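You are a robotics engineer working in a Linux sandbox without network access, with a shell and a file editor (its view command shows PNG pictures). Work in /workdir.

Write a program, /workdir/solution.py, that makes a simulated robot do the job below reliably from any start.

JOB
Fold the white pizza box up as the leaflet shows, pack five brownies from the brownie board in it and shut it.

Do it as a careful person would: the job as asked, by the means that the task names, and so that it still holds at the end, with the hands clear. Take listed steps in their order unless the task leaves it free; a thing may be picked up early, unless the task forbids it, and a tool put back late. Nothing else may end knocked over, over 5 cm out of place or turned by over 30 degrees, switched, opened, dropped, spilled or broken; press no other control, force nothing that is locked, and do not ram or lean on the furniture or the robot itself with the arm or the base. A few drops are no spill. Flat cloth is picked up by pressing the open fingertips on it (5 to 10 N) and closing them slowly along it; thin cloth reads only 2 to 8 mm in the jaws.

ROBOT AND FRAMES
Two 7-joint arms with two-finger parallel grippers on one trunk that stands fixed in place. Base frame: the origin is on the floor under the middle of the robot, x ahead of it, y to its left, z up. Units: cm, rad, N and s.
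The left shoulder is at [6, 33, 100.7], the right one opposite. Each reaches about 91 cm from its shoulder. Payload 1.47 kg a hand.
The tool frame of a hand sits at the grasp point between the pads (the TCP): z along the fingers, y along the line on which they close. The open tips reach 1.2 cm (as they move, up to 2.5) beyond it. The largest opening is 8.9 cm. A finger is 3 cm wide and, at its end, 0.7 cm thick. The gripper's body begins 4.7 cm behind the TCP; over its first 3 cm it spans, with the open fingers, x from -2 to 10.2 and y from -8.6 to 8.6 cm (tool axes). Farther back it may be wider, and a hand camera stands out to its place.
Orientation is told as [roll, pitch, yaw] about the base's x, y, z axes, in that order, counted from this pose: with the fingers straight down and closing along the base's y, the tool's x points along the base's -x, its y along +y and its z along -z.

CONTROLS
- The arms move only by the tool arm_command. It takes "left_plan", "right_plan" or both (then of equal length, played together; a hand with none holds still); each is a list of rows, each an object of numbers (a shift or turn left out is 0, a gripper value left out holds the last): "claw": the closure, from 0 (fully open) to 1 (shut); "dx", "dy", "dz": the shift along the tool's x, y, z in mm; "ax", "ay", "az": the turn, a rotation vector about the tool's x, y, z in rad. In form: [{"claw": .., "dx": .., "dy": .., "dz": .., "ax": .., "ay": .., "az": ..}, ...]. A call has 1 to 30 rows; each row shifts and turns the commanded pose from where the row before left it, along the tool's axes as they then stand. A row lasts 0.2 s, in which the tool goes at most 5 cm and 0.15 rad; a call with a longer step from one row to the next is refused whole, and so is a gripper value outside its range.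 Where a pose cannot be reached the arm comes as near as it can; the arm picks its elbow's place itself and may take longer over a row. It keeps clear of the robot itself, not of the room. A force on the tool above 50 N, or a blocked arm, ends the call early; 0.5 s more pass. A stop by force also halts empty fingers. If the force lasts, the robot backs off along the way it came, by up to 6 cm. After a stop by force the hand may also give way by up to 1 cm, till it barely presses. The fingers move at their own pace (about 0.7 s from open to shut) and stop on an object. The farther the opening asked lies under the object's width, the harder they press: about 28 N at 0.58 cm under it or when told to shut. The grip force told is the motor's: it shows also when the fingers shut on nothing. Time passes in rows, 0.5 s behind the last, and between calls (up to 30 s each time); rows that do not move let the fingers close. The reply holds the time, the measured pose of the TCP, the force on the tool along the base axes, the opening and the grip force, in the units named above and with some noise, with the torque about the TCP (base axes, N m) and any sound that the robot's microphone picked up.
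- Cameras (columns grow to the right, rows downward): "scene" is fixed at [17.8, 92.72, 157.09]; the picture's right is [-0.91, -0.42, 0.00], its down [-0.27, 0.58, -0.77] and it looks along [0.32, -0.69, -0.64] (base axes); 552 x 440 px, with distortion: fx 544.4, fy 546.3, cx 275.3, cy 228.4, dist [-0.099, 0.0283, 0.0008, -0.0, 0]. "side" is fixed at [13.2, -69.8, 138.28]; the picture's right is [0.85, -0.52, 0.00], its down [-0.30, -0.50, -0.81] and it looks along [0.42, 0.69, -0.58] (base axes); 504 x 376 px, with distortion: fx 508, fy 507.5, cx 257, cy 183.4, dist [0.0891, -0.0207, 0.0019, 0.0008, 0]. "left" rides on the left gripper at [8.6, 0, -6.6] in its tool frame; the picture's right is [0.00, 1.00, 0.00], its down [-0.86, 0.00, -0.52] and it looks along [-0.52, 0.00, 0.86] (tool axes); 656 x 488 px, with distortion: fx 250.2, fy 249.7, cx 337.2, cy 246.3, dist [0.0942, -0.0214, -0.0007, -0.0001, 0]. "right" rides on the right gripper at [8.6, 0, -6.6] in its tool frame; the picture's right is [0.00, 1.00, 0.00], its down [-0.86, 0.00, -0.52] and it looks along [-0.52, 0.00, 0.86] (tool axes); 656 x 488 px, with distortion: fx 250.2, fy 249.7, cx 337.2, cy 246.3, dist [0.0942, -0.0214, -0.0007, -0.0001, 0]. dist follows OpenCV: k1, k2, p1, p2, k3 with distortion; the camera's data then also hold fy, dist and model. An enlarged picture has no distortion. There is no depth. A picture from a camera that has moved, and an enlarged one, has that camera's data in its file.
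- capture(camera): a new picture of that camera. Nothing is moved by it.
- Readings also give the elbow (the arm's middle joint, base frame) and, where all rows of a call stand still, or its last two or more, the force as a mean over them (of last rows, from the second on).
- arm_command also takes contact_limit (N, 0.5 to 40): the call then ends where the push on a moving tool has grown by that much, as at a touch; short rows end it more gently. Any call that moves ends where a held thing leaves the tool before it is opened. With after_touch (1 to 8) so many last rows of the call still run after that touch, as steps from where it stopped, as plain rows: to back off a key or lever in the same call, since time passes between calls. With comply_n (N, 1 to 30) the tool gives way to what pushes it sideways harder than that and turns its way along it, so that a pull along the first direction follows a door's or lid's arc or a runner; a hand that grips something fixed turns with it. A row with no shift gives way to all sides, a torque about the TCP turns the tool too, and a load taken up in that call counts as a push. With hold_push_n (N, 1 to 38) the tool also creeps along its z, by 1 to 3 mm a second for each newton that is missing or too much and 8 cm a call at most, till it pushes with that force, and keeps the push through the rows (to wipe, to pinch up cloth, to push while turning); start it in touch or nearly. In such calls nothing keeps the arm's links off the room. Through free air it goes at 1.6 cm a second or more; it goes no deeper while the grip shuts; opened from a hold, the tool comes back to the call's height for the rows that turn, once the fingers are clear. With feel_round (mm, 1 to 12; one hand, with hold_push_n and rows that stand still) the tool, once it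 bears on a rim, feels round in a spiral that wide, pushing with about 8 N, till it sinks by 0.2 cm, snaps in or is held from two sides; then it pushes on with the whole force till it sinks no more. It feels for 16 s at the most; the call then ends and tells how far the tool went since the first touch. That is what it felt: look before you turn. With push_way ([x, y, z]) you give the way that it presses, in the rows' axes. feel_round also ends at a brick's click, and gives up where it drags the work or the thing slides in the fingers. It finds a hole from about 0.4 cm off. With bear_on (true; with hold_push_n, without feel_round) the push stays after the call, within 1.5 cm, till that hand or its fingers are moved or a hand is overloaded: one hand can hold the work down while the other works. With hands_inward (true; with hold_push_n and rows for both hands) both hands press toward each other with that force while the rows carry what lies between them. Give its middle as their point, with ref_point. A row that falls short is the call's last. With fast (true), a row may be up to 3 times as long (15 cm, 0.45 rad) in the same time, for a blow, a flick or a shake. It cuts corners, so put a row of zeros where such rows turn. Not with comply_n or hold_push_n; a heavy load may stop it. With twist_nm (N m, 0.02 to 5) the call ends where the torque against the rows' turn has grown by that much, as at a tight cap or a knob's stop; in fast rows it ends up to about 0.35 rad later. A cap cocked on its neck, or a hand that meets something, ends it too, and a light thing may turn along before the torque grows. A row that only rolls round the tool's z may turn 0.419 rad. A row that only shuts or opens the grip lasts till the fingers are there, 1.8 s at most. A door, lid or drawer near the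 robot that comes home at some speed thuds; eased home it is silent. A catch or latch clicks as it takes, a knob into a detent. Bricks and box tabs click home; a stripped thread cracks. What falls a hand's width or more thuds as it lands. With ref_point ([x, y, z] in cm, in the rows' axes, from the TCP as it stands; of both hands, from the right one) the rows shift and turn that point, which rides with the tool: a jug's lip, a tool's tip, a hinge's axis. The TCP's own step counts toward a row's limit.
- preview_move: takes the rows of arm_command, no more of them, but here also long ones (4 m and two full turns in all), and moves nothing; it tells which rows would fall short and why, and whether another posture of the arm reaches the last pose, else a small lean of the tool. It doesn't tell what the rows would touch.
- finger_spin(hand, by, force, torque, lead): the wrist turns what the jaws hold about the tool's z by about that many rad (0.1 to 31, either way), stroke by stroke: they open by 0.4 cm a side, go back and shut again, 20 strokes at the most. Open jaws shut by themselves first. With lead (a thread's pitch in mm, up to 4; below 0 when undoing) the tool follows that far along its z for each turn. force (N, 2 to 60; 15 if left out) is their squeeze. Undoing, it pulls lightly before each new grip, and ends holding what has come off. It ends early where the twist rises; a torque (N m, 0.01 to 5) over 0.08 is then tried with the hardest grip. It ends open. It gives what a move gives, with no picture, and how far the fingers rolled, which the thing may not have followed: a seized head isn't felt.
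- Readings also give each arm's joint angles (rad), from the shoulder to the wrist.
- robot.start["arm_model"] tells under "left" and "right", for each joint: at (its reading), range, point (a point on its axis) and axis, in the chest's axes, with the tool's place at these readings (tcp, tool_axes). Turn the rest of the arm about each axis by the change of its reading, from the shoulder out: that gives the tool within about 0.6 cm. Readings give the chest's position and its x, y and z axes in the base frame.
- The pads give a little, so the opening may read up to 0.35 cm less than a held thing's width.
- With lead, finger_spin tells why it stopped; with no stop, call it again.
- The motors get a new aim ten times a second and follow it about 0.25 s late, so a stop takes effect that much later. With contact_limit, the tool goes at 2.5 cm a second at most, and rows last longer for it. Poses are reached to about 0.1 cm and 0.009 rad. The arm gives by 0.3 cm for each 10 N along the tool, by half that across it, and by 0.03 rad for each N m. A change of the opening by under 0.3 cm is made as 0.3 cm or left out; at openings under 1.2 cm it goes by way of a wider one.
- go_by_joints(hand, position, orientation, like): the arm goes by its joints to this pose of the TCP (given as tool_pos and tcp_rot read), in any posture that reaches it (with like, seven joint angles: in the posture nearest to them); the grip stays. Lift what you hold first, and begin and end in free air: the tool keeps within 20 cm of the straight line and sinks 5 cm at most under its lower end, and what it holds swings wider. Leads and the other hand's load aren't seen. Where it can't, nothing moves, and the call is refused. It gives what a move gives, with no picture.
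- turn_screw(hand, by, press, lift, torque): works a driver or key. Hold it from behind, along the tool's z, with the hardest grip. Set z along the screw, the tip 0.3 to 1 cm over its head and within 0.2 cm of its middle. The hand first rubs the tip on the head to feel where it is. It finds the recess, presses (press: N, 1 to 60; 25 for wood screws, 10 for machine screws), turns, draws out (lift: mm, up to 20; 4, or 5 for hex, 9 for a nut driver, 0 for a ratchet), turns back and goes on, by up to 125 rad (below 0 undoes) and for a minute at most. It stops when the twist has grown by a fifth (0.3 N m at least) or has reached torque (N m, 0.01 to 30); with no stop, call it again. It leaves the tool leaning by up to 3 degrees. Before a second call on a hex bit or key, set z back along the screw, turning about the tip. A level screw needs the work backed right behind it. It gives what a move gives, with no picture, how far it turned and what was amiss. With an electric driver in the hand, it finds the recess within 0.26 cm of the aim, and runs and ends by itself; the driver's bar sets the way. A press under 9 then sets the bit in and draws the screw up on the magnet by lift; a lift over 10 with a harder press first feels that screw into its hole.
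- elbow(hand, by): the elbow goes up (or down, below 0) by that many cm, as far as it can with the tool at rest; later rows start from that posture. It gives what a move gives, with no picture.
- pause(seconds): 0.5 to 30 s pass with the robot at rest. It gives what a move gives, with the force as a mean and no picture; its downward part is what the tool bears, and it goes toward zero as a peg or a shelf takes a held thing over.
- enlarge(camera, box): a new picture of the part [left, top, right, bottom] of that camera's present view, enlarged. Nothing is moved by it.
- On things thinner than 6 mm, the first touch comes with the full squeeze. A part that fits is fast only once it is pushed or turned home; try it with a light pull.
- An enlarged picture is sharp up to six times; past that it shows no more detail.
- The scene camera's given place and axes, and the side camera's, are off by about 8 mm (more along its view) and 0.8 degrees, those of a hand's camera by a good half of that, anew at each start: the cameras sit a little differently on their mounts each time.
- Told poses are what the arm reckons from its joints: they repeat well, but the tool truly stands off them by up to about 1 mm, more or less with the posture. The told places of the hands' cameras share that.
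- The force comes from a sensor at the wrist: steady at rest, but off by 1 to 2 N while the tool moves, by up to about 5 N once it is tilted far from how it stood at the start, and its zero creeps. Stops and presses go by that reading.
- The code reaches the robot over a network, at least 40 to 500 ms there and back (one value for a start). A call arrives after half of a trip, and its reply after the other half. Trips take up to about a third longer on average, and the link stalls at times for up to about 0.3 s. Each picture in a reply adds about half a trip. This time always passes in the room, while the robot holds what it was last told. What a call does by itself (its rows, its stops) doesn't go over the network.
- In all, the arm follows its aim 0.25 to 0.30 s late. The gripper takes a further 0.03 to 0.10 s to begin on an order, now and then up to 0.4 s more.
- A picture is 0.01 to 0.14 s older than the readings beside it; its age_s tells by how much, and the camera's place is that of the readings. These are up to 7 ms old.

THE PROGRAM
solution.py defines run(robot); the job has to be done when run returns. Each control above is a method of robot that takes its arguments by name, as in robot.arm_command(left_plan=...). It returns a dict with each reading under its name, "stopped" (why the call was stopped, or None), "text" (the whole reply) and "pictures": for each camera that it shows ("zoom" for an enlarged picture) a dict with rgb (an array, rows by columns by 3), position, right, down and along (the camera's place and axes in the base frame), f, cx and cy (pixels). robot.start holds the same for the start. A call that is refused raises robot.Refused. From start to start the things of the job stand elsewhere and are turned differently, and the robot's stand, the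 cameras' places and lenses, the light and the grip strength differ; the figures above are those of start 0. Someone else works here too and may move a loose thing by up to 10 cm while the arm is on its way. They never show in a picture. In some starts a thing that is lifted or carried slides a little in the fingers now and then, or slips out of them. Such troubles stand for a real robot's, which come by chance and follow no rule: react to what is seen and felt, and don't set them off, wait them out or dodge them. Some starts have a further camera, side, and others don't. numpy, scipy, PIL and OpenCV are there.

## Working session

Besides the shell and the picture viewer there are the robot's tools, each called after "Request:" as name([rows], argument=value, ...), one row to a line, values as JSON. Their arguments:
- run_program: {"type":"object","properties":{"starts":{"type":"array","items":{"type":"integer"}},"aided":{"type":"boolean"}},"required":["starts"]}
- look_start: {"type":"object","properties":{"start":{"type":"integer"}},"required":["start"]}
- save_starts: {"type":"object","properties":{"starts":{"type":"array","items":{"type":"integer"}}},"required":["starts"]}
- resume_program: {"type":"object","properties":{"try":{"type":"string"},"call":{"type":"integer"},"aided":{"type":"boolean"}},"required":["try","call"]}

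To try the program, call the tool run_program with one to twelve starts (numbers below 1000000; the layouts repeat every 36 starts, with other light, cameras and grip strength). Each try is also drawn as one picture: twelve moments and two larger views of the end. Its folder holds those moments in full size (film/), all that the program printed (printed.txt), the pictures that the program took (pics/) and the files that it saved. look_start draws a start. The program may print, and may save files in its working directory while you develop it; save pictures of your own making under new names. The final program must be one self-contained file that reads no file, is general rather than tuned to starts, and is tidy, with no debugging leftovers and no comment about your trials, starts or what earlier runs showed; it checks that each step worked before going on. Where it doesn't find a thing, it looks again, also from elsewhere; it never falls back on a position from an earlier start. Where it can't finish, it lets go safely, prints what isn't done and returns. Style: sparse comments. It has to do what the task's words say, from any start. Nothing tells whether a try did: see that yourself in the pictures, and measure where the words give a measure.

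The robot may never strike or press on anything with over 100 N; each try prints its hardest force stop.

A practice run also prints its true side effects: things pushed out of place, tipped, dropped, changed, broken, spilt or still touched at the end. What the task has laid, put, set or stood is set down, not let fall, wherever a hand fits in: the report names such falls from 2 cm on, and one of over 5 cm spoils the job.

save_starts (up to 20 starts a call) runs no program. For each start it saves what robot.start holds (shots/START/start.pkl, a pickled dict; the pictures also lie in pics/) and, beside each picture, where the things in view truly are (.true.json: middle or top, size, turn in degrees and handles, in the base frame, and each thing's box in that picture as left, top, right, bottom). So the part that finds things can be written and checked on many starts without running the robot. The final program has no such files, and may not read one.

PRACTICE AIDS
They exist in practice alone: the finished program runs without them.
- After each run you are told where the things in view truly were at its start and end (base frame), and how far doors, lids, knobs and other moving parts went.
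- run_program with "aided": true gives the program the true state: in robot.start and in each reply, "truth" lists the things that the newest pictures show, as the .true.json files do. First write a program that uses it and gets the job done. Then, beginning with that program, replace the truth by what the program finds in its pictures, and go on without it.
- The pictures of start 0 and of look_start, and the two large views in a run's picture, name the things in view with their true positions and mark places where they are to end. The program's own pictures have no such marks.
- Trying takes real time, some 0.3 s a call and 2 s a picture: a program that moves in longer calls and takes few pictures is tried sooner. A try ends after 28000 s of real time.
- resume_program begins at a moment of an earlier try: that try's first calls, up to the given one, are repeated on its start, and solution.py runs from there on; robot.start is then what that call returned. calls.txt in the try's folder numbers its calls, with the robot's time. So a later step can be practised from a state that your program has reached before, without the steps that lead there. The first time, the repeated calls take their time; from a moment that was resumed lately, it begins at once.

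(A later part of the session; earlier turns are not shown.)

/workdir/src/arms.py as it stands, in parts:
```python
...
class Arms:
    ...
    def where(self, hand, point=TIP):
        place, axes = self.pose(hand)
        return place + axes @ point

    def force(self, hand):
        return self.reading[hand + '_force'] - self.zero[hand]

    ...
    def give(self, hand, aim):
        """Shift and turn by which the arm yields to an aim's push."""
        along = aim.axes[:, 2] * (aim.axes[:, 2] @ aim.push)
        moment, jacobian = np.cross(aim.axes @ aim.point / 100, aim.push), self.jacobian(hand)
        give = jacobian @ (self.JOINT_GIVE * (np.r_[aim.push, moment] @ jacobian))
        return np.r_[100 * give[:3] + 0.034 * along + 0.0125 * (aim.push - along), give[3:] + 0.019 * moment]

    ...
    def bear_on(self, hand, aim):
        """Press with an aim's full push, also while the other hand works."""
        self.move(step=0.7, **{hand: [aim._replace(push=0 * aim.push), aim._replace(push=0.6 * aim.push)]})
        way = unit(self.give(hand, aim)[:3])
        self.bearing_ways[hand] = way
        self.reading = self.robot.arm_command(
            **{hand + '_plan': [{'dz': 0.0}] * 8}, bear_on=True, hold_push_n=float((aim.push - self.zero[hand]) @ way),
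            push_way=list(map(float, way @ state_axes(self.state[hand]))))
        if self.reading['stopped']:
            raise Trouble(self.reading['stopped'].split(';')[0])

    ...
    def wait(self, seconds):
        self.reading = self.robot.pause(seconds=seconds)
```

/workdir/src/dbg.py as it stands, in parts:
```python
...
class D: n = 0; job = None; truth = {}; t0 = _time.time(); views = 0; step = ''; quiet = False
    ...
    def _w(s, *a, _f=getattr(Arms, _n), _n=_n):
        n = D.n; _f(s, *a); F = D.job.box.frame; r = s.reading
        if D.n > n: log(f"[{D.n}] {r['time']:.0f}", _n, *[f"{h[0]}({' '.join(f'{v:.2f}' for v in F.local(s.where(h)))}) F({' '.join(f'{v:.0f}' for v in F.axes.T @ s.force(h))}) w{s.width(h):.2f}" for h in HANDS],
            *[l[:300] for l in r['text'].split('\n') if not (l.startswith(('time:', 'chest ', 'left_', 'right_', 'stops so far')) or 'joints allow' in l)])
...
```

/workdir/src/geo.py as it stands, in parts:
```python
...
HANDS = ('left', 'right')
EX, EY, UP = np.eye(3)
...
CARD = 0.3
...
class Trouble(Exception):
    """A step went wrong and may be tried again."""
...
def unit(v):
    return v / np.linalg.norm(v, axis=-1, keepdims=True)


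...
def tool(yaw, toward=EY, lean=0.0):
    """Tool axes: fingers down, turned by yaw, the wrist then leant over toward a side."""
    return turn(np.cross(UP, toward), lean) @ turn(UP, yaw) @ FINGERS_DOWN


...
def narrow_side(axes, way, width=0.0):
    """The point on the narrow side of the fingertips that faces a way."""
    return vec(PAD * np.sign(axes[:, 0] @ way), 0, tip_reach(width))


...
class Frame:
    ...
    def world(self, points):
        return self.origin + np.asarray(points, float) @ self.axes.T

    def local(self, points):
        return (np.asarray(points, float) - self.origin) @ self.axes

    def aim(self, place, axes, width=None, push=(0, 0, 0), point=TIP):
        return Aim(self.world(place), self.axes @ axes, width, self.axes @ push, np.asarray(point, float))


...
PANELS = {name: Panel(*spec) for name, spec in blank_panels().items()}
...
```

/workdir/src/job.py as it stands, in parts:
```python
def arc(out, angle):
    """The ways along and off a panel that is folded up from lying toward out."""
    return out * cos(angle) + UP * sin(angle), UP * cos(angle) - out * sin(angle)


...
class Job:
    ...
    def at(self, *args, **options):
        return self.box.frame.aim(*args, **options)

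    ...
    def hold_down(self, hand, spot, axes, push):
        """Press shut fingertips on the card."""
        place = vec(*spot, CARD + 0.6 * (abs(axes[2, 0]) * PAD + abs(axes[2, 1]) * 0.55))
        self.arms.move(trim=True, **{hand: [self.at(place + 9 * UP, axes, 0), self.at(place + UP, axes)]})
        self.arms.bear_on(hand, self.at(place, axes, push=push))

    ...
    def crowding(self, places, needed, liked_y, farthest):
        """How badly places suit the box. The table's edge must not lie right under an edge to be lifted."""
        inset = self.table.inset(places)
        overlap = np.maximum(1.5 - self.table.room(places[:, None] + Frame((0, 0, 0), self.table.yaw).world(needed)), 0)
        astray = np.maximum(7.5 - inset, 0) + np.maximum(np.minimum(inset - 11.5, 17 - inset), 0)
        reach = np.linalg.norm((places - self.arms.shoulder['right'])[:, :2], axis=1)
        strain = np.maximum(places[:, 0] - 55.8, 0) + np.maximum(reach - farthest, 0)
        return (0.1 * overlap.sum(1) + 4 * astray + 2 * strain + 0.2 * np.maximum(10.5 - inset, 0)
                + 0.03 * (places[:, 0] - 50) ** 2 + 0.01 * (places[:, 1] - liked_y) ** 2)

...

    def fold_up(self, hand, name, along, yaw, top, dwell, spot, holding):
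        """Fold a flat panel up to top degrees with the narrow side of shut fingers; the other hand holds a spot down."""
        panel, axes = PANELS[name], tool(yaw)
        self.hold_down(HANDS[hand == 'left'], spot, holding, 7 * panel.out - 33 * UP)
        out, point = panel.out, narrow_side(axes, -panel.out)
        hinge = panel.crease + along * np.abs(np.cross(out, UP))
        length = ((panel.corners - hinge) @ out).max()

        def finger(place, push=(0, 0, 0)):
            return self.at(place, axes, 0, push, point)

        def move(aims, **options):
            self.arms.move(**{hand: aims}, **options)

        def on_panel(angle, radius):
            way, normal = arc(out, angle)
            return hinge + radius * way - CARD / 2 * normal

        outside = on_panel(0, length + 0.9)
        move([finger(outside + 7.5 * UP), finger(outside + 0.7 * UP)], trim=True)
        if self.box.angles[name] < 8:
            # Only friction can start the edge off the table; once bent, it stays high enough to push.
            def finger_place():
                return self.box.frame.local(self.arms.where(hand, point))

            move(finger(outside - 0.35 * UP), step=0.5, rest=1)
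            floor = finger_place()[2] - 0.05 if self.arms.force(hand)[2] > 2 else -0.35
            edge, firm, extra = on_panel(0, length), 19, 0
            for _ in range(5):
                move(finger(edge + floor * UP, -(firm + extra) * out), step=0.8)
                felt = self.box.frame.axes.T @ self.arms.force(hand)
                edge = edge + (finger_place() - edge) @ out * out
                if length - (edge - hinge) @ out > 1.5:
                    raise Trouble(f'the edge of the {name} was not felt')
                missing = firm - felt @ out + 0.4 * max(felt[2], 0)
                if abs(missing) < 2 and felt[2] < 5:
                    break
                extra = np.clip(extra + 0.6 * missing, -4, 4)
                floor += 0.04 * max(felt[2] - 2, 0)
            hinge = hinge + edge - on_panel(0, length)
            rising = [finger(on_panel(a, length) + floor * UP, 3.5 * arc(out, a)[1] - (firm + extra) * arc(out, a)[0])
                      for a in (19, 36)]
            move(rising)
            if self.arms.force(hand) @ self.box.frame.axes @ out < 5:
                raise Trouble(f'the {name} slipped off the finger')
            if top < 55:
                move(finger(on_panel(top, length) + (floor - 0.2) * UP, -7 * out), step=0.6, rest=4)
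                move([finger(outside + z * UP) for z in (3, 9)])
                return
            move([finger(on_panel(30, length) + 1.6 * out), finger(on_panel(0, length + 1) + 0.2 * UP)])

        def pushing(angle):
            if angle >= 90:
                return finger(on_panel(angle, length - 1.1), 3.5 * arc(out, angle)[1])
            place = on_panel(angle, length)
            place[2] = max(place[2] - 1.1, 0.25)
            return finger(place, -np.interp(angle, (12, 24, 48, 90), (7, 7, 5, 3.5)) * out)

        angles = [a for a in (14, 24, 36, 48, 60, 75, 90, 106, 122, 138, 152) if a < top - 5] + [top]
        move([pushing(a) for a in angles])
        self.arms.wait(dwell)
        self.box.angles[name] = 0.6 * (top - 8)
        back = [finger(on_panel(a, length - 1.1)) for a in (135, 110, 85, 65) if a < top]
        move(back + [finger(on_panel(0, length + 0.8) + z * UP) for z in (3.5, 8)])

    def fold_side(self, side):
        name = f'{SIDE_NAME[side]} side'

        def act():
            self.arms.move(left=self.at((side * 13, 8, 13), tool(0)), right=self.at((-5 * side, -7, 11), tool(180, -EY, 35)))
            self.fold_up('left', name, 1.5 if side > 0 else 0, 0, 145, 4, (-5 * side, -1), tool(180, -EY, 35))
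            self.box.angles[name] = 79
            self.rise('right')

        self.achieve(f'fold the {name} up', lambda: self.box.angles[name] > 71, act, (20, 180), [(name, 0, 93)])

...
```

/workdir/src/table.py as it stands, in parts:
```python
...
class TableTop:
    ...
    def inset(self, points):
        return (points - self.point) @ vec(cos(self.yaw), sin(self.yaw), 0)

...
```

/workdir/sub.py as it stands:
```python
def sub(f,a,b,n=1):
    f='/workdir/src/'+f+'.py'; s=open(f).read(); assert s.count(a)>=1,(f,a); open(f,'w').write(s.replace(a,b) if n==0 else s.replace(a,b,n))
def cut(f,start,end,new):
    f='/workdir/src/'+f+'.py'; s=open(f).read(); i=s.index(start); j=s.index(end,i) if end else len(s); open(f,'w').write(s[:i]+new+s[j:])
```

```bash
cd /workdir && cat src/eyes.py
```

```text
def block(xs, ys, zs):
    return np.array([(x, y, z) for x in xs for y in ys for z in zs], float)


def hand_parts(width):
    """Convex pieces of a gripper, in its tool frame."""
    h, tip = width / 2, tip_reach(width)
    parts = [block((-3.9, 3.9), (-5.6, 5.6), (-4.6, -18)), block((-6, 6), (-6, 6), (-8, -32))]
    for s in (-1, 1):
        root = block((-1.9, 1.9), (s * (h - 0.2), s * (h + 2.0)), [tip - 4.3])
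        parts.append(np.vstack([root, block((-1.8, 1.8), (s * (h - 0.2), s * (h + 1.0)), [tip + 0.2])]))
        parts.append(np.vstack([root, block((-2.3, 2.3), (s * h * 0.6, s * (h + 5.0)), (tip - 6, -7))]))
    return parts


class View:
    """A picture with its camera; mount is the correction (shift, turn) in the camera's own axes."""

    def __init__(self, picture, name, hands, mount):
        self.name, self.mount = name, mount
        self.told_place = np.array(picture['position'], float)
        self.told_axes = np.column_stack([picture[k] for k in ('right', 'down', 'along')])
        self.focal = vec(picture['f'], picture.get('fy', picture['f']))
        self.centre = vec(picture['cx'], picture['cy'])
        self.lens = picture.get('dist', np.zeros(5))
        self.rgb = np.asarray(picture['rgb'], np.float32)
        self.balance(np.ones(3))
        self.hidden = self.mask(hands)

    @property
    def place(self):
        return self.told_place + self.told_axes @ self.mount[:3]

    @property
    def axes(self):
        return self.told_axes @ spin(self.mount[3:])

    def balance(self, white):
        self.colour = cv2.GaussianBlur(self.rgb, (0, 0), 0.6) * np.float32(np.mean(white) / white)
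        r, g, b = cv2.split(self.colour)
        self.pale = b - 0.55 * np.maximum(r, g)
        self.light = np.percentile(self.colour.max(2)[::4, ::4], 90)
        self.card = (self.pale > 0.17 * r + 4) & (r > 0.3 * self.light)

    def project(self, points):
        local = (points - self.place) @ self.axes
        x, y = np.moveaxis(local[..., :2] / np.maximum(local[..., 2:], 0.2), -1, 0)
        k1, k2, p1, p2, k3 = self.lens
        r2 = np.minimum(x * x + y * y, 3.5)
        gain = 1 + r2 * (k1 + r2 * (k2 + r2 * k3))
        bent = [x * gain + 2 * p1 * x * y + p2 * (r2 + 2 * x * x), y * gain + p1 * (r2 + 2 * y * y) + 2 * p2 * x * y]
        edge = (np.abs(x) > 2) | (np.abs(y) > 2)
        return self.centre + self.focal * np.where(edge[..., None], np.stack([x, y], -1), np.stack(bent, -1))

    def rays(self, pixels):
        matrix = np.array([[self.focal[0], 0, self.centre[0]], [0, self.focal[1], self.centre[1]], [0, 0, 1]])
        flat = cv2.undistortPoints(np.reshape(pixels, (-1, 1, 2)).astype(float), matrix, np.array(self.lens, float))
        return np.column_stack([flat[:, 0], np.ones(len(flat))]) @ self.axes.T

    def mask(self, hands):
        hidden = np.zeros(self.rgb.shape[:2], np.uint8)
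        for name, (place, axes, width) in hands.items():
            parts = hand_parts(width)
            if name == self.name:
                del parts[1]
            else:
                parts.append(block((0, 11.3), (-2.5, 2.5), (-5.5, -13)))
            for part in parts:
                corners = place + part @ axes.T
                t = np.linspace(0, 1, 7)[:, None, None, None]
                points = (corners[:, None] * t + corners[None] * (1 - t)).reshape(-1, 3)
                points = points[(points - self.place) @ self.axes[:, 2] > 1.5]
                if len(points) > 2:
                    cv2.fillConvexPoly(hidden, cv2.convexHull(self.project(points).astype(np.int32)), 1)
        hidden[[0, -1]] = hidden[:, [0, -1]] = 1
        return ndimage.binary_dilation(hidden, iterations=3)

    def at(self, image, pixels):
        cols, rows = np.moveaxis(np.rint(pixels).astype(int), -1, 0)
        return image[np.clip(rows, 0, image.shape[0] - 1), np.clip(cols, 0, image.shape[1] - 1)]

    def steps(self, pixels, normals, reach):
        """How sharply white card ends along each normal, at half-pixel offsets up to reach."""
        offsets = np.arange(-reach - 1, reach + 1.1, 0.5)
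        beside = normals[:, ::-1] * (1, -1)
        spots = (pixels[:, None, None] + offsets[:, None, None] * normals[:, None, None]
                 + vec(-2, -1, 0, 1, 2)[:, None] * beside[:, None, None])
        profile = ndimage.map_coordinates(self.pale, [spots[..., 1], spots[..., 0]], order=1, mode='nearest').mean(2)
        inside = np.maximum(profile[:, :-4], 0.12 * self.light)
        return offsets[2:-2], (profile[:, :-4] - profile[:, 4:]), inside


def first_hit(placed, eye, targets):
    """Index of the white face that each ray meets first; -1 for none and for cut edges."""
    nearest, face = np.full(len(targets), np.inf), np.full(len(targets), -1)
    for index, (name, (axes, shift)) in enumerate(placed.items()):
        start, ways = (eye - shift) @ axes, (targets - eye) @ axes
        facing = np.sign(start[2] - CARD / 2)
        for depth, label in ((1, index), (0, -1), (-1, -1)):
            t = (CARD / 2 * (1 + depth * facing) - start[2]) / (ways[:, 2] + 1e-12)
            hit = (t > 0) & (t < nearest - 1e-6) & PANELS[name].covers(start + t[:, None] * ways)
            nearest[hit], face[hit] = t[hit], label
    return face


class Outline:
    """The points at which a view should show the box's white faces end."""

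    def __init__(self, view, placed):
        eye, parts = view.place, []
        for index, (name, (axes, shift)) in enumerate(placed.items()):
            panel, normal = PANELS[name], axes[:, 2]
            points = panel.rim @ axes.T + shift
            points += normal * CARD / 2 * np.sign((eye - points[0]) @ normal)
            out = panel.rim_out @ axes.T
            across = unit(np.cross(np.cross(out, normal), points - eye))
            across *= np.sign((across * out).sum(1))[:, None]
            parts.append((points, across, np.full(len(points), index)))
        points, across, owner = map(np.concatenate, zip(*parts))
        pixel = across * np.linalg.norm(points - eye, axis=1)[:, None] / view.focal[0]
        probes = np.concatenate([points + k * pixel for k in (-2.0, 1.2, 3.5)])
        inner, close, beyond = first_hit(placed, eye, probes).reshape(3, -1)
        pixels = view.project(points)
        keep = (inner == owner) & (close < 0) & ~view.at(view.hidden, pixels)
        self.points, self.across, self.owner, self.pixels = points[keep], across[keep], owner[keep], pixels[keep]
        self.free = beyond[keep] < 0
        self.normals = unit(view.project(self.points + 0.05 * self.across) - self.pixels)

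    def slope(self, view, motion):
        """Pixels along the normals for each unit of a motion of the points."""
        return ((view.project(self.points + 1e-3 * motion) - self.pixels) * self.normals).sum(1) / 1e-3

    def measure(self, view, reach):
        """Offset to the edge seen near each point, and how clear that edge is (0 to 1)."""
        offsets, steps, inside = view.steps(self.pixels, self.normals, reach)
        clear = np.clip(steps / inside / np.where(self.free, 0.45, 0.22)[:, None], 0, 1)
        best = np.argmax(steps * np.exp(-0.5 * (offsets / (reach + 1.0)) ** 2), 1)
        rows, best = np.arange(len(best)), np.clip(best, 1, len(offsets) - 2)
        a, b, c = (steps[rows, best + k] for k in (-1, 0, 1))
        fine = np.clip((c - a) / np.maximum(2 * (2 * b - a - c), 1e-6), -1, 1)
        return offsets[best] + 0.5 * fine, clear[rows, best]


class Box:
    """What is known of the box: where its base lies and how far each crease is folded."""

    def __init__(self, frame):
        self.frame, self.angles = frame, dict.fromkeys(CREASES, 0.0)

    def agreement(self, views, angles=None, panel='base'):
        """Numbers of outline points of a panel and what hangs on it that are seen, and looked for."""
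        placed = folded(self.frame, angles or self.angles)
        wanted = [k for k, name in enumerate(PANELS) if panel in lineage(name)]
        seen = total = 0
        for view in views:
            outline = Outline(view, placed)
            offset, clear = outline.measure(view, 2)
            mine = np.isin(outline.owner, wanted)
            seen += (clear * np.exp(-0.5 * (offset / 1.6) ** 2))[mine].sum()
            total += mine.sum()
        return seen, total

    def scan(self, views, name, low, high, step=3):
        def score(angle):
            seen, total = self.agreement(views, {**self.angles, name: angle})
            return seen - 0.3 * total

        self.angles[name] = float(max(np.arange(low, high + 1, step), key=score))

    def search(self, views, span, swing):
        """Coarse search for the place, within span (cm) and swing (degrees) of the present one."""
        shifts = np.arange(-span, span + 0.1, 1.25)
        shifts = block(shifts, shifts, [0])
        placed, probes = folded(self.frame, self.angles), []
        for view in views:
            blind, view.hidden = view.hidden, np.zeros_like(view.hidden)
            outline = Outline(view, placed)
            view.hidden = blind
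            points, across = (a[outline.free][::2] for a in (outline.points, outline.across))
            inner = points - 1.2 * across
            outer = points + 1.2 * across
            sign = np.where(view.hidden, 0, np.where(view.card, 1, -1))
            for spots, weight, on_box in ((inner, 1.0, True), (outer, -0.7, False)):
                spots = spots[(first_hit(placed, view.place, spots) >= 0) == on_box]
                probes.append((view, weight * sign, self.frame.local(spots)))
        best = -np.inf
        origin, yaw = self.frame.origin, self.frame.yaw
        for angle in np.arange(-swing, swing + 0.1, 4):
            frame = Frame(origin, yaw + angle)
            score = sum(view.at(sign, view.project(frame.world(spots) + shifts[:, None])).sum(1)
                        for view, sign, spots in probes)
            if score.max() > best:
                best, self.frame = score.max(), Frame(origin + shifts[score.argmax()], frame.yaw)

    def fit(self, views, reaches=(10, 7, 5, 3, 2, 2), height=False, mounts=()):
        """Fit place, yaw and creases to the edges seen; if asked, the table's height and camera mounts too."""
        first = 4 + len(CREASES)
        spread = np.r_[3, 3, 3 if height else 1e-4, 0.2, [0.08 if self.angles[n] else 1e-4 for n in CREASES],
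                       np.tile([0.4] * 3 + [0.008] * 3, len(mounts))]
        moved = np.r_[np.zeros(first), np.ravel(mounts)]
        for reach in reaches:
            placed = folded(self.frame, self.angles)
            normal, target = np.diag(spread ** -2.0), -moved / spread ** 2
            for view in views:
                outline = Outline(view, placed)
                points = outline.points
                slopes = np.zeros((len(points), len(spread)))
                for k, motion in enumerate((EX, EY, UP, np.cross(UP, points - self.frame.origin))):
                    slopes[:, k] = outline.slope(view, motion)
                for k, name in enumerate(CREASES, 4):
                    (axes, shift), panel = placed[name], PANELS[name]
                    hung = np.array([name in lineage(other) for other in PANELS])[outline.owner]
                    motion = np.cross(axes @ np.cross(panel.out, UP), points - shift - axes @ panel.crease)
                    slopes[:, k] = outline.slope(view, motion) * hung
                for m, mount in enumerate(mounts):
                    if mount is view.mount:
                        for k, axis in enumerate(view.axes.T, first + 6 * m):
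                            slopes[:, k] = outline.slope(view, -axis)
                            slopes[:, k + 3] = outline.slope(view, -np.cross(axis, points - view.place))
                offset, clear = outline.measure(view, reach)
                weight = clear ** 2 * np.where(outline.free, 1, 0.4) / (1 + (offset / (0.5 * reach)) ** 2) ** 2
                normal += (slopes.T * weight) @ slopes
                target += slopes.T @ (weight * offset)
            step = np.linalg.solve(normal, target)
            moved += step
            self.frame = Frame(self.frame.origin + step[:3], self.frame.yaw + np.degrees(step[3]))
            for k, name in enumerate(CREASES, 4):
                if self.angles[name]:
                    self.angles[name] += np.degrees(step[k])
            for m, mount in enumerate(mounts):
                mount += step[first + 6 * m:][:6]

    def follow(self, views, creases=()):
        """Update from new views; False if they don't show the box. creases: (name, lowest, highest) to be sought."""
        start = self.frame, dict(self.angles)
        for span in (0, 12):
            if span:
                self.search(views, span, 32)
            self.fit(views)
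            for name, low, high in creases:
                self.scan(views, name, low, high)
            self.fit(views, (4, 3, 2, 2))
            seen, total = self.agreement(views)
            if seen > 0.5 * total > 20:
                return True
            self.frame, self.angles = start[0], dict(start[1])
        return False

    def white(self, view):
        """The card's colour in a view, or None if too little of it shows."""
        outline = Outline(view, folded(self.frame, self.angles))
        pixels = view.project(outline.points - 0.7 * outline.across)
        colours = view.at(view.rgb, pixels)[view.at(view.card, pixels)]
        return np.median(colours, 0) if len(colours) > 30 else None
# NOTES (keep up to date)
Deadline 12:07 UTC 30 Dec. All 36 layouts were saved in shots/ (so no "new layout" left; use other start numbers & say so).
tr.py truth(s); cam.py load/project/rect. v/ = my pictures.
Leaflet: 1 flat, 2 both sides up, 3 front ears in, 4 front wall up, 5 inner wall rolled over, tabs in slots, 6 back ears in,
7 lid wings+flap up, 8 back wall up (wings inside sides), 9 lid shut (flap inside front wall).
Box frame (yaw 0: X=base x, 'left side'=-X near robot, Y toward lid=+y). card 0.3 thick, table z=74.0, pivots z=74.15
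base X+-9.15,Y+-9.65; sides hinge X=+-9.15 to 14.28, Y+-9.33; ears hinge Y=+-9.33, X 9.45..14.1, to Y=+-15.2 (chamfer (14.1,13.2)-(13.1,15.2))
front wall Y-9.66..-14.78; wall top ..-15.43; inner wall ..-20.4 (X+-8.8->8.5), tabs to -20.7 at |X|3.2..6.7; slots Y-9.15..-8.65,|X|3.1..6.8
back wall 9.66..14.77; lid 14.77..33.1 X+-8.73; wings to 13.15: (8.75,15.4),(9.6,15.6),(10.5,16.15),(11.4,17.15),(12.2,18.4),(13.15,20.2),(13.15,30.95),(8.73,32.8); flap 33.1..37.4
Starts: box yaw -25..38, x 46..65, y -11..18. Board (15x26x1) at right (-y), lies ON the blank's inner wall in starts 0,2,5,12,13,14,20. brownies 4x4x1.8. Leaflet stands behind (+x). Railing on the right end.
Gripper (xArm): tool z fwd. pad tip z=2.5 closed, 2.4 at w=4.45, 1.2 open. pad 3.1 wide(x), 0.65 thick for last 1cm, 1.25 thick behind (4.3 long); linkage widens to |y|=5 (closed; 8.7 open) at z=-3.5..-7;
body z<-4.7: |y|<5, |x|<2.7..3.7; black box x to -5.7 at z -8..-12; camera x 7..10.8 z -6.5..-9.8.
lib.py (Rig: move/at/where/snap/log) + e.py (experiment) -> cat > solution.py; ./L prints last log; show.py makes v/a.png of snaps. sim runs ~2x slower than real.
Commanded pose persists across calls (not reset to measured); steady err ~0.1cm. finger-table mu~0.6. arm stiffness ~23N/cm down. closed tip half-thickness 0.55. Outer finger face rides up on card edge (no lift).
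Joint 7 limit: yaw (rz(yaw)@R0) must be in ~[30,330] right, ~[-40,300] left (unwrapped, positive!); yaw180: camera to +x; yaw 90: camera to -y; yaw 270: camera to +y.
```

```bash
cd /workdir && cat S T; ls runs | tail -8; cut -c1-260 runs/063_start13/log.txt | head -70
```

```text
#!/bin/bash
# ./S [run] [pattern]: summary of a run's logs
cd /workdir; r=${1:-$(ls runs | tail -1 | cut -c1-3)}
for d in runs/$r*; do echo "#### $d"; grep -E "${2:-^== end|LOOK|PRINT|MOVED|CHEAT|Error|BROWN}" $d/log.txt | cut -c1-${3:-210}; done
#!/bin/bash
# ./T run start step: the log of one step
awk -v s="$3" '/^== /{p=($2==s)} p' /workdir/runs/$1_start$2/log.txt | cut -c1-${4:-190}
059_start7
060_start2
060_start31
060_start7
061_start13
061_start25
062_start13
063_start13
== 10 flap up call 145 robot 263s real 75s
[146] 266 l(0.05 30.08 13.92) F(-0 -0 -0) w0.00 r(0.05 13.98 11.89) F(-1 0 -2) w0.00 fbe=89 fs=90 nbe=91 ns=89 wt=81 
[147] 267 r(-0.05 22.02 1.33) F(-0 0 -1) w0.00 iw=98 
[148] 269 r(-0.00 22.00 0.36) F(-1 -5 17) w0.00  
[149] 271 bear_on l(0.00 29.97 14.05) F(0 -0 -0) w0.00 r(0.03 21.99 0.29) F(-1 -10 33) w0.00
[150] 273 l(0.02 39.72 0.69) F(0 -0 -0) w0.00 |r F(-2 -10 34)  
[151] 275 l(0.10 39.77 -0.13) F(-1 0 3) w0.00 |r F(-2 -10 34)  
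[152] 276 l(0.07 38.88 -0.15) F(-0 20 2) w0.00 |r F(-2 -10 34)  
[153] 277 l(0.05 38.10 2.37) F(0 19 8) w0.00 |r F(-3 -10 34) flap=36 
[154] 278 l(0.09 39.89 0.19) F(0 0 0) w0.00 |r F(-3 -10 34) flap=13 
[155] 280 l(0.02 34.50 3.37) F(-0 3 0) w0.00 |r F(-2 -10 33) flap=94 
[157] 284 l(0.05 39.74 7.91) F(-0 0 -0) w0.00 |r F(-2 -10 34) flap=49 
[158] 285 ease_off l(0.09 39.74 7.84) F(-0 0 0) w0.00 r(0.57 22.04 2.06) F(-1 -0 -0) w0.00
[159] 286 r(0.53 22.06 10.06) F(-0 -0 -0) w0.00  
[160] 288 l(0.05 30.01 14.84) F(0 0 -0) w0.00 r(-0.01 0.02 14.96) F(-0 -0 1) w0.00 ffe=90 fw=90 
[161] 292 l(3.01 17.09 16.92) F(-0 0 -0) w0.00 r(3.07 -14.90 17.10) F(-0 -0 1) w0.00 nfe=90 
  LOOK True 284/354 0.8s at [55.62  1.13 74.05] -1.5 true ([55.7, 1.1, 74.2], -2.0) fbe=90 ffe=90 fs=90 flap=49 fw=87 iw=97 nbe=91 nfe=90 ns=88 wt=86!81
== 11 near wing up call 163 robot 292s real 122s
[164] 299 l(-13.05 30.17 13.96) F(-0 -0 0) w0.00 r(3.00 14.00 12.09) F(-1 -0 -0) w0.00  
[165] 300 r(2.96 21.96 1.47) F(-0 -0 -0) w0.00  
[166] 302 r(3.00 22.04 0.35) F(4 0 16) w0.00  
PRINT fold the near wing up: stopped in row 8 (right hand): the arm was blocked (hand on something outside)
[168] 306 ease_off l(-13.03 30.13 13.96) F(0 0 0) w0.00 r(4.83 22.41 5.30) F(0 0 -0) w0.00
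[169] 308 l(-13.04 30.27 13.95) F(-0 0 -0) w0.00 r(4.82 22.42 5.31) F(-0 0 -0) w0.00  
[170] 309 l(-13.07 30.40 14.40) F(0 0 -0) w0.00 r(4.87 22.38 14.01) F(-0 0 0) w0.00  
[171] 312 l(-2.88 16.08 16.97) F(-0 -0 0) w0.00 r(2.99 -14.99 17.02) F(-0 0 1) w0.00  
  LOOK True 221/273 1.0s at [55.64  1.17 74.05] -1.8 true ([55.7, 1.2, 74.2], -2.0) fbe=89 ffe=90 fs=89 flap=46 fw=91 iw=97 nbe=91 nfe=90 ns=88 wt=81
[174] 316 l(-12.92 30.04 13.97) F(-0 -0 0) w0.00 r(3.10 13.93 12.05) F(-0 0 -0) w0.00  
[175] 318 r(3.08 21.99 1.52) F(0 0 0) w0.00  
[176] 320 r(2.92 22.02 0.34) F(3 -0 17) w0.00  
PRINT fold the near wing up: stopped in row 8 (right hand): the arm was blocked (hand on something outside)
[178] 324 ease_off l(-12.93 30.02 13.97) F(0 0 0) w0.00 r(4.89 22.35 5.30) F(-0 0 -0) w0.00
[179] 326 l(-12.93 30.13 13.95) F(0 0 -0) w0.00 r(4.87 22.37 5.30) F(-0 0 -0) w0.00  
[180] 328 l(-12.91 30.24 14.37) F(-0 0 -1) w0.00 r(4.72 22.40 13.94) F(-0 0 -1) w0.00  
[181] 331 l(-2.75 16.20 17.02) F(0 0 -0) w0.00 r(2.96 -14.85 17.03) F(0 0 2) w0.00  
  LOOK True 226/275 1.0s at [55.68  1.24 74.05] -1.8 true ([55.7, 1.2, 74.2], -2.0) fbe=89 ffe=90 fs=89 flap=46 fw=91 iw=97 nbe=91 nfe=90 ns=88 wt=81
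[184] 335 l(-12.93 29.96 13.96) F(-0 0 0) w0.00 r(2.98 13.88 12.04) F(0 0 -0) w0.00  
[185] 338 r(2.89 21.97 1.49) F(-0 0 0) w0.00  
[186] 339 r(2.99 22.08 0.34) F(4 -0 17) w0.00  
PRINT fold the near wing up: stopped in row 8 (right hand): the arm was blocked (hand on something outside)
[188] 344 ease_off l(-12.96 29.98 13.94) F(-0 0 0) w0.00 r(4.92 22.43 5.31) F(-0 -1 -0) w0.00
[189] 346 l(-12.98 30.05 13.89) F(-0 -0 0) w0.00 r(4.89 22.44 5.30) F(-0 -0 -0) w0.00  
[190] 347 l(-13.05 30.12 14.34) F(0 0 0) w0.00 r(4.91 22.44 14.08) F(-0 -1 -0) w0.00  
[191] 349 l(-2.77 16.05 17.10) F(-0 0 -0) w0.00 r(3.01 -14.99 17.01) F(0 0 1) w0.00  
  LOOK True 225/276 0.9s at [55.7   1.29 74.05] -1.8 true ([55.8, 1.3, 74.2], -2.0) fbe=89 ffe=90 fs=89 flap=46 fw=91 iw=97 nbe=91 nfe=90 ns=88 wt=82
[194] 353 l(-13.08 30.06 13.90) F(-0 0 -0) w0.00 r(2.92 14.05 12.02) F(-0 -0 -0) w0.00  
[195] 354 r(2.94 21.99 1.51) F(0 -0 -0) w0.00  
[196] 356 r(2.97 22.02 0.33) F(4 -0 18) w0.00  
PRINT fold the near wing up: stopped in row 8 (right hand): the arm was blocked (hand on something outside)
[198] 360 ease_off l(-13.00 30.06 13.92) F(-0 -0 -0) w0.00 r(4.85 22.39 5.37) F(-0 -0 0) w0.00
[199] 362 l(-13.07 30.14 13.83) F(-0 0 0) w0.00 r(4.84 22.36 5.34) F(-0 -0 0) w0.00  
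[200] 363 l(-13.12 30.19 14.25) F(-0 0 -0) w0.00 r(4.81 22.33 13.80) F(-0 -0 -0) w0.00  
[201] 365 l(-2.79 16.14 16.99) F(-0 0 0) w0.00 r(2.95 -15.01 16.98) F(-0 -0 1) w0.00  
  LOOK True 229/274 1.0s at [55.7   1.29 74.05] -1.7 true ([55.8, 1.3, 74.2], -2.0) fbe=89 ffe=90 fs=89 flap=46 fw=91 iw=97 nbe=91 nfe=90 ns=88 wt=82
PRINT Stopped: could not fold the near wing up. Not done: near wing up, far wing up, back wall up, pack five brownies, shut the lid
[204] 368 l(-2.73 16.31 16.99) F(-0 0 0) w0.00 r(2.95 -15.05 16.98) F(0 -0 1) w0.00  
[205] 369 l(-2.66 16.53 17.50) F(-0 0 0) w0.00 r(2.93 -15.07 17.41) F(0 -0 1) w0.00  
== end call 205 robot 369s real 216s
```

```bash
cd /workdir && ./T 062 13 11 220 | head -90
```

```text
== 11 near wing up call 170 robot 306s real 465s
[171] 312 l(-12.95 30.03 13.94) F(-0 -1 0) w0.00 r(2.93 14.02 12.12) F(0 0 -0) w0.00  
[172] 314 r(3.04 21.96 1.66) F(-0 0 -0) w0.00  
[173] 316 r(2.97 21.79 0.41) F(1 -2 22) w0.21 g4.9  
[174] 317 l(-15.39 25.47 0.60) F(-0 -0 0) w0.00 r(2.97 21.79 0.41) F(1 -3 22) w0.21 g9.7  
[175] 319 l(-15.42 25.51 -0.35) F(0 -0 -0) w0.00 r(2.97 21.80 0.41) F(1 -2 22) w0.21 g4.9  
[176] 320 l(-14.16 25.62 -0.24) F(-16 1 1) w0.00 r(3.07 21.77 0.42) F(10 -0 18) w0.21 g4.9 nW=-2 
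[177] 321 l(-13.80 25.67 -0.24) F(-16 3 -0) w0.00 r(3.07 21.72 0.43) F(9 -2 18) w0.21 g4.7  
[178] 322 l(-13.69 25.69 -0.28) F(-21 2 0) w0.00 r(3.11 21.72 0.44) F(10 -2 18) w0.16 g4.6  
[179] 323 l(-11.73 25.52 2.27) F(0 0 -0) w0.00 r(2.98 21.75 0.42) F(7 -3 20) w0.16 g4.0 nW=1 
PRINT fold the near wing up: the near wing slipped off the finger
[180] 324 l(-11.69 25.62 2.27) F(-0 -0 -0) w0.00 r(2.92 21.75 0.55) F(-1 -0 2) w1.73  
[181] 326 l(-11.70 25.72 13.99) F(1 -0 -0) w0.00 r(2.76 21.76 14.13) F(0 -0 0) w1.63  
[182] 328 l(-2.74 15.97 17.01) F(0 -0 0) w0.00 r(2.75 -14.99 17.12) F(0 0 1) w0.00  
  LOOK True 229/276 1.0s at [55.37  0.92 74.05] -4.3 true ([55.5, 0.9, 74.2], -4.0) fbe=89 ffe=90 fs=89 flap=46 fw=91 iw=95 nbe=91 nfe=90 ns=88 wt=79
[185] 332 l(-12.99 30.07 13.97) F(-0 -1 0) w0.00 r(2.89 14.13 12.10) F(0 -0 -0) w0.00  
[186] 334 r(2.91 22.03 1.65) F(-0 -0 0) w0.00  
[187] 336 r(2.99 21.98 0.53) F(0 -2 24) w0.00  
[188] 337 l(-15.42 25.50 0.67) F(0 -0 0) w0.00 r(3.00 21.99 0.54) F(1 0 23) w0.00  
[189] 339 l(-15.43 25.55 -0.34) F(0 -0 -0) w0.00 r(3.00 21.99 0.54) F(1 0 23) w0.00  
[190] 340 l(-14.46 25.54 -0.32) F(-18 0 1) w0.00 r(3.00 21.98 0.55) F(8 0 19) w0.00 nW=-3 
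[191] 341 l(-12.74 25.57 2.32) F(-0 0 -0) w0.00 r(3.04 21.93 0.57) F(8 -1 20) w0.00 nW=0 
PRINT fold the near wing up: the near wing slipped off the finger
[192] 342 l(-12.73 25.58 2.32) F(-0 -0 -0) w0.00 r(2.99 21.93 0.69) F(-1 -1 2) w0.00  
[193] 345 l(-12.70 25.62 13.96) F(0 -0 -0) w0.00 r(2.97 21.90 13.87) F(0 0 -0) w0.00  
[194] 348 l(-2.78 16.05 16.99) F(-0 -0 -0) w0.00 r(2.93 -14.93 17.06) F(1 -0 1) w0.00  
  LOOK True 226/276 0.9s at [55.24  0.89 74.05] -4.9 true ([55.3, 0.9, 74.2], -5.0) fbe=89 ffe=90 fs=89 flap=45 fw=91 iw=95 nbe=91 nfe=90 ns=88 wt=79
[197] 352 l(-12.89 29.98 13.98) F(-0 -1 0) w0.00 r(3.07 13.82 11.94) F(0 0 -1) w0.00  
[198] 354 r(3.10 21.93 1.54) F(0 -0 0) w0.00  
[199] 356 r(2.91 22.00 0.54) F(1 0 23) w0.00  
[200] 359 l(-15.33 25.46 0.76) F(-0 0 -0) w0.00 r(2.91 22.00 0.54) F(1 0 23) w0.00  
[201] 360 l(-15.39 25.58 -0.38) F(0 -0 0) w0.00 r(2.91 22.00 0.54) F(1 0 23) w0.00  
[202] 362 l(-14.32 25.59 -0.24) F(-17 1 2) w0.00 r(3.05 21.96 0.54) F(9 1 19) w0.00 nW=-2 
[203] 362 l(-14.10 25.64 -0.20) F(-18 2 2) w0.00 r(3.13 21.92 0.54) F(10 1 18) w0.00  
[204] 364 l(-12.27 25.49 2.29) F(0 -0 -0) w0.00 r(3.04 21.89 0.52) F(8 -1 19) w0.00 nW=4 
PRINT fold the near wing up: the near wing slipped off the finger
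[205] 365 l(-12.27 25.51 2.29) F(0 -0 -0) w0.00 r(3.02 21.90 0.69) F(-1 0 2) w0.00  
[206] 366 l(-12.26 25.52 13.94) F(0 -0 -0) w0.00 r(2.88 21.85 13.95) F(-0 0 -1) w0.00  
[207] 369 l(-2.83 16.01 16.97) F(-0 -0 -0) w0.00 r(2.73 -14.93 17.08) F(1 1 1) w0.00  
  LOOK True 227/275 1.0s at [55.13  0.79 74.05] -6.1 true ([55.2, 0.8, 74.2], -6.0) fbe=89 ffe=90 fs=89 flap=46 fw=91 iw=95 nbe=91 nfe=90 ns=88 nW=6 wt=80
[210] 373 l(-12.93 30.02 13.95) F(0 -0 0) w0.00 r(2.92 14.02 11.98) F(-0 0 -0) w0.00  
[211] 375 r(2.96 22.00 1.63) F(0 0 0) w0.00  
[212] 377 r(2.97 21.98 0.52) F(-1 -2 23) w0.00  
[213] 380 l(-15.37 25.50 0.70) F(-0 -1 -0) w0.00 r(2.97 21.98 0.52) F(-1 -2 23) w0.00  
[214] 381 l(-15.42 25.48 -0.36) F(0 0 -0) w0.00 r(2.97 21.98 0.52) F(-1 -2 23) w0.00  
[215] 382 l(-14.26 25.59 -0.20) F(-16 2 1) w0.00 r(3.13 21.91 0.51) F(9 -1 19) w0.00  
[216] 383 l(-14.01 25.65 -0.21) F(-18 3 2) w0.00 r(3.25 21.87 0.53) F(10 -1 19) w0.00  
[217] 384 l(-13.25 25.65 1.89) F(-16 2 3) w0.00 r(3.25 21.84 0.52) F(10 -1 19) w0.00 nW=33 
[218] 385 l(-15.13 25.50 0.15) F(0 0 0) w0.00 r(3.25 21.84 0.51) F(2 -2 22) w0.00 nW=11 
[219] 388 l(-6.53 25.46 1.39) F(0 -0 5) w0.00 r(3.34 21.83 0.54) F(6 -0 21) w0.00 nW=157 
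[221] 396 l(-14.78 25.49 8.02) F(0 -0 -0) w0.00 r(3.33 21.83 0.53) F(5 0 21) w0.00 nW=92 
[222] 397 r(3.33 21.76 9.95) F(-0 -0 -0) w0.00  
[223] 400 l(-8.04 29.97 14.93) F(0 0 -0) w0.00 r(-0.05 0.07 15.00) F(0 0 1) w0.00  
[224] 402 l(-2.84 16.09 16.93) F(0 0 0) w0.00 r(2.88 -14.96 17.14) F(0 -0 1) w0.00  
  LOOK True 227/278 0.9s at [54.97  0.66 74.05] -7.7 true ([55.0, 0.6, 74.2], -7.0) fbe=89 ffe=90 fs=89 flap=44 fw=91 iw=95 nbe=91 nfe=90 ns=88 nW=92 wt=80
```

```bash
cd /workdir && cat > /tmp/e.py <<'EOF'
from sub import *
cut('job', "    def fold_up(self", "    def fold_side(self", '''    def fold_up(self, hand, name, along, yaw, top, dwell, spot, holding):
        """Fold a panel up to top degrees with the narrow side of shut fingers; the other hand holds a spot down."""
        panel, out = PANELS[name], PANELS[name].out
        hinge = panel.crease + along * np.abs(np.cross(out, UP))
        length = ((panel.corners - hinge) @ out).max()

        def finger(place, push=(0, 0, 0), lean=0):
            axes = tool(yaw, out, lean)
            return self.at(place, axes, 0, push, narrow_side(axes, -out))

        def move(aims, **options):
            self.arms.move(**{hand: aims}, **options)

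        def on_panel(angle, radius=length):
            way, normal = arc(out, angle)
            return hinge + radius * way - CARD / 2 * normal

        def pushing(angle):
            if angle >= 90:
                return finger(on_panel(angle, length - 1.1), 3.5 * arc(out, angle)[1])
            if overhanging and angle < 48:
                lean = np.interp(angle, (14, 48), (25, 0))
                return finger(on_panel(angle) - 1.6 * arc(out, 90 - lean)[0], 4 * arc(out, angle)[1] - 2 * out, lean)
            place = on_panel(angle)
            place[2] = max(place[2] - 1.1, 0.25)
            return finger(place, -np.interp(angle, (12, 24, 48, 90), (7, 7, 5, 3.5)) * out)

        outside = on_panel(0, length + 0.9)
        overhanging = self.table.inset(self.box.frame.world(on_panel(0))) < -1.6
        flat = self.box.angles[name] < 8 and not overhanging
        self.hold_down(HANDS[hand == 'left'], spot, holding, 7 * out - 33 * UP if flat else 2 * out - 22 * UP)
        move([finger(outside + 7.5 * UP), finger(outside + 0.7 * UP)], trim=True)
        if overhanging:
            move([finger(outside - 1.5 * UP, lean=25), pushing(0)])
        if flat:
            # Only friction can start the edge off the table; once bent, it stays high enough to push.
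            def finger_place():
                return self.box.frame.local(self.arms.where(hand, finger(outside).point))

            move(finger(outside - 0.35 * UP), step=0.5, rest=1)
            floor = finger_place()[2] - 0.05 if self.arms.force(hand)[2] > 2 else -0.35
            edge, firm, extra = on_panel(0), 19, 0
            for _ in range(5):
                move(finger(edge + floor * UP, -(firm + extra) * out), step=0.8)
                felt = self.box.frame.axes.T @ self.arms.force(hand)
                edge = edge + (finger_place() - edge) @ out * out
                if length - (edge - hinge) @ out > 1.5:
                    raise Trouble(f'the edge of the {name} was not felt')
                missing = firm - felt @ out + 0.4 * max(felt[2], 0)
                if abs(missing) < 2 and felt[2] < 5:
                    break
                extra = np.clip(extra + 0.6 * missing, -4, 4)
                floor += 0.04 * max(felt[2] - 2, 0)
            hinge = hinge + edge - on_panel(0)
            move([finger(on_panel(a) + floor * UP, 3.5 * arc(out, a)[1] - (firm + extra) * arc(out, a)[0]) for a in (19, 36)])
            if self.arms.force(hand) @ self.box.frame.axes @ out < 5:
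                raise Trouble(f'the {name} slipped off the finger')
            if top < 55:
                move(finger(on_panel(top) + (floor - 0.2) * UP, -7 * out), step=0.6, rest=4)
                move([finger(outside + z * UP) for z in (3, 9)])
                return
            move([finger(on_panel(30) + 1.6 * out), finger(on_panel(0, length + 1) + 0.2 * UP)])
        angles = [a for a in (14, 24, 36, 48, 60, 75, 90, 106, 122, 138, 152) if a < top - 5] + [top]
        move([pushing(a) for a in angles])
        self.arms.wait(dwell)
        self.box.angles[name] = 0.6 * (top - 8)
        back = [finger(on_panel(a, length - 1.1)) for a in (135, 110, 85, 65) if a < top]
        move(back + [finger(on_panel(0, length + 0.8) + z * UP) for z in (3.5, 8)])

''')
sub('job', "np.minimum(inset - 11.5, 17 - inset)", "np.minimum(inset - 10.5, 17 - inset)")
sub('job', "0.2 * np.maximum(10.5 - inset, 0)", "0.2 * np.maximum(10 - inset, 0)")
sub('arms', '''        way = unit(self.give(hand, aim)[:3])
        self.bearing_ways[hand] = way
''', '''        give = self.give(hand, aim)[:3]
        way = self.bearing_ways[hand] = unit(give)
        push = aim.push * min(1, self.MOST_GIVE / np.linalg.norm(give))
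''')
sub('arms', "float((aim.push - self.zero[hand]) @ way)", "float((push - self.zero[hand]) @ way)")
sub('dbg', "        n = D.n; _f(s, *a);", "        n = D.n; _f(s, *a); _n += f' give {np.linalg.norm(s.give(*a)[:3]):.2f}' if a else '';")
EOF
python3 /tmp/e.py && ./M cheat=1 from=062_start13:10 last=13
```

```text
resume 062_start13 call 145
Tue Dec 29 05:58:06 2026
```

Request:
resume_program(try="062_start13", call=145, aided=true)

```text
start 13: the program ran to its end; ended at 396 s after 67 calls; force stops 0; side effects: none; picture: runs/064_start13/film.png
truly, at the start (base frame, cm): white pizza box middle [64.8, -1.0, 74.2], turned -3.0 degrees; brownie middle [64.7, -25.4, 76.1], turned 71.0 degrees; white pizza box inside top [64.8, -0.8, 74.3], turned -3.0 degrees; brownie middle [79.5, -34.5, 76.0], turned 69.0 degrees; brownie middle [74.0, -24.7, 76.1], turned 73.0 degrees; brownie middle [71.5, -31.7, 76.0], turned 67.0 degrees; brownie middle [82.0, -27.5, 76.1], turned 76.0 degrees; white pizza box left side middle [53.1, -0.5, 74.2], turned to -0.0 degrees (shut 90.0, open 0.0); white pizza box left back ear middle [53.6, 11.7, 74.2], turned to 0.0 degrees (shut 90.0, open 0.0); white pizza box left front ear middle [52.5, -12.7, 74.2], turned to -0.0 degrees (shut 90.0, open 0.0); white pizza box inner wall middle [63.9, -19.0, 74.1], turned to -0.0 degrees (shut 90.0, open 0.0); white pizza box wall top middle [64.1, -16.1, 74.2], turned to -0.0 degrees (shut 90.0, open 0.0); brownie board middle [72.7, -28.2, 74.7], turned 71.0 degrees; white pizza box left lid wing middle [55.2, 23.7, 74.2], turned to 0.0 degrees (shut 90.0, open 0.0); white pizza box back wall middle [65.3, 11.2, 74.2], turned to 0.0 degrees (shut 90.0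, open 0.0); white pizza box front wall middle [64.2, -13.2, 74.2], turned to 0.0 degrees (shut 90.0, open 0.0)
truly, at the end (base frame, cm): white pizza box middle [56.0, 1.2, 74.1], turned -1.0 degrees; brownie middle [64.3, -24.4, 75.9], turned 70.0 degrees; white pizza box inside top [56.0, 1.3, 74.3], turned -1.0 degrees; brownie middle [79.0, -33.6, 75.9], turned 68.0 degrees; brownie middle [73.5, -23.9, 75.9], turned 73.0 degrees; brownie middle [71.0, -30.7, 75.9], turned 66.0 degrees; brownie middle [81.5, -26.7, 75.9], turned 75.0 degrees; white pizza box wall top middle [55.7, -8.2, 79.3], turned to 81.6 degrees (shut 90.0, open 0.0); white pizza box right lid wing middle [65.2, 24.1, 80.3], turned to 91.5 degrees (shut 90.0, open 0.0); white pizza box lid middle [56.5, 24.5, 78.2], turned to -1.2 degrees (shut 90.0, open 0.0); white pizza box front wall middle [55.7, -8.5, 76.7], turned to 89.5 degrees (shut 90.0, open 0.0); white pizza box inner wall middle [55.7, -7.8, 76.8], turned to 97.5 degrees (shut 90.0, open 0.0); white pizza box right front ear middle [62.0, -8.3, 76.7], turned to 89.6 degrees (shut 90.0, open 0.0); white pizza box left lid wing middle [47.9, 24.5, 80.3], turned to 92.3 degrees (shut 90.0, open 0.0); white pizza box right back ear middle [62.5, 10.4, 76.7], turned to 89.1 degrees (shut 90.0, open 0.0); white pizza box lid flap middle [56.8, 34.1, 82.7], turned to 49.2 degrees (shut 90.0, open 0.0)
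truly, parts that move: white pizza box left side turns from 90 (shut) to 0 (open) degrees: -0 at the start, -0 to 88.9 on the way, 88.9 at the end; white pizza box left back ear turns from 90 (shut) to 0 (open) degrees: 0 at the start, 0 to 90.6 on the way, 90.4 at the end; white pizza box left front ear turns from 90 (shut) to 0 (open) degrees: -0 at the start, -0 to -0 on the way, -0 at the end; white pizza box inner wall turns from 90 (shut) to 0 (open) degrees: -0 at the start, -0 to 98.7 on the way, 97.5 at the end; white pizza box wall top turns from 90 (shut) to 0 (open) degrees: -0 at the start, -0 to 81.8 on the way, 81.6 at the end; white pizza box left lid wing turns from 90 (shut) to 0 (open) degrees: 0 at the start, 0 to 157.8 on the way, 92.3 at the end; white pizza box back wall turns from 90 (shut) to 0 (open) degrees: 0 at the start, -0.3 to 0.1 on the way, 0.1 at the end; white pizza box front wall turns from 90 (shut) to 0 (open) degrees: 0 at the start, 0 to 90 on the way, 89.5 at the end
```

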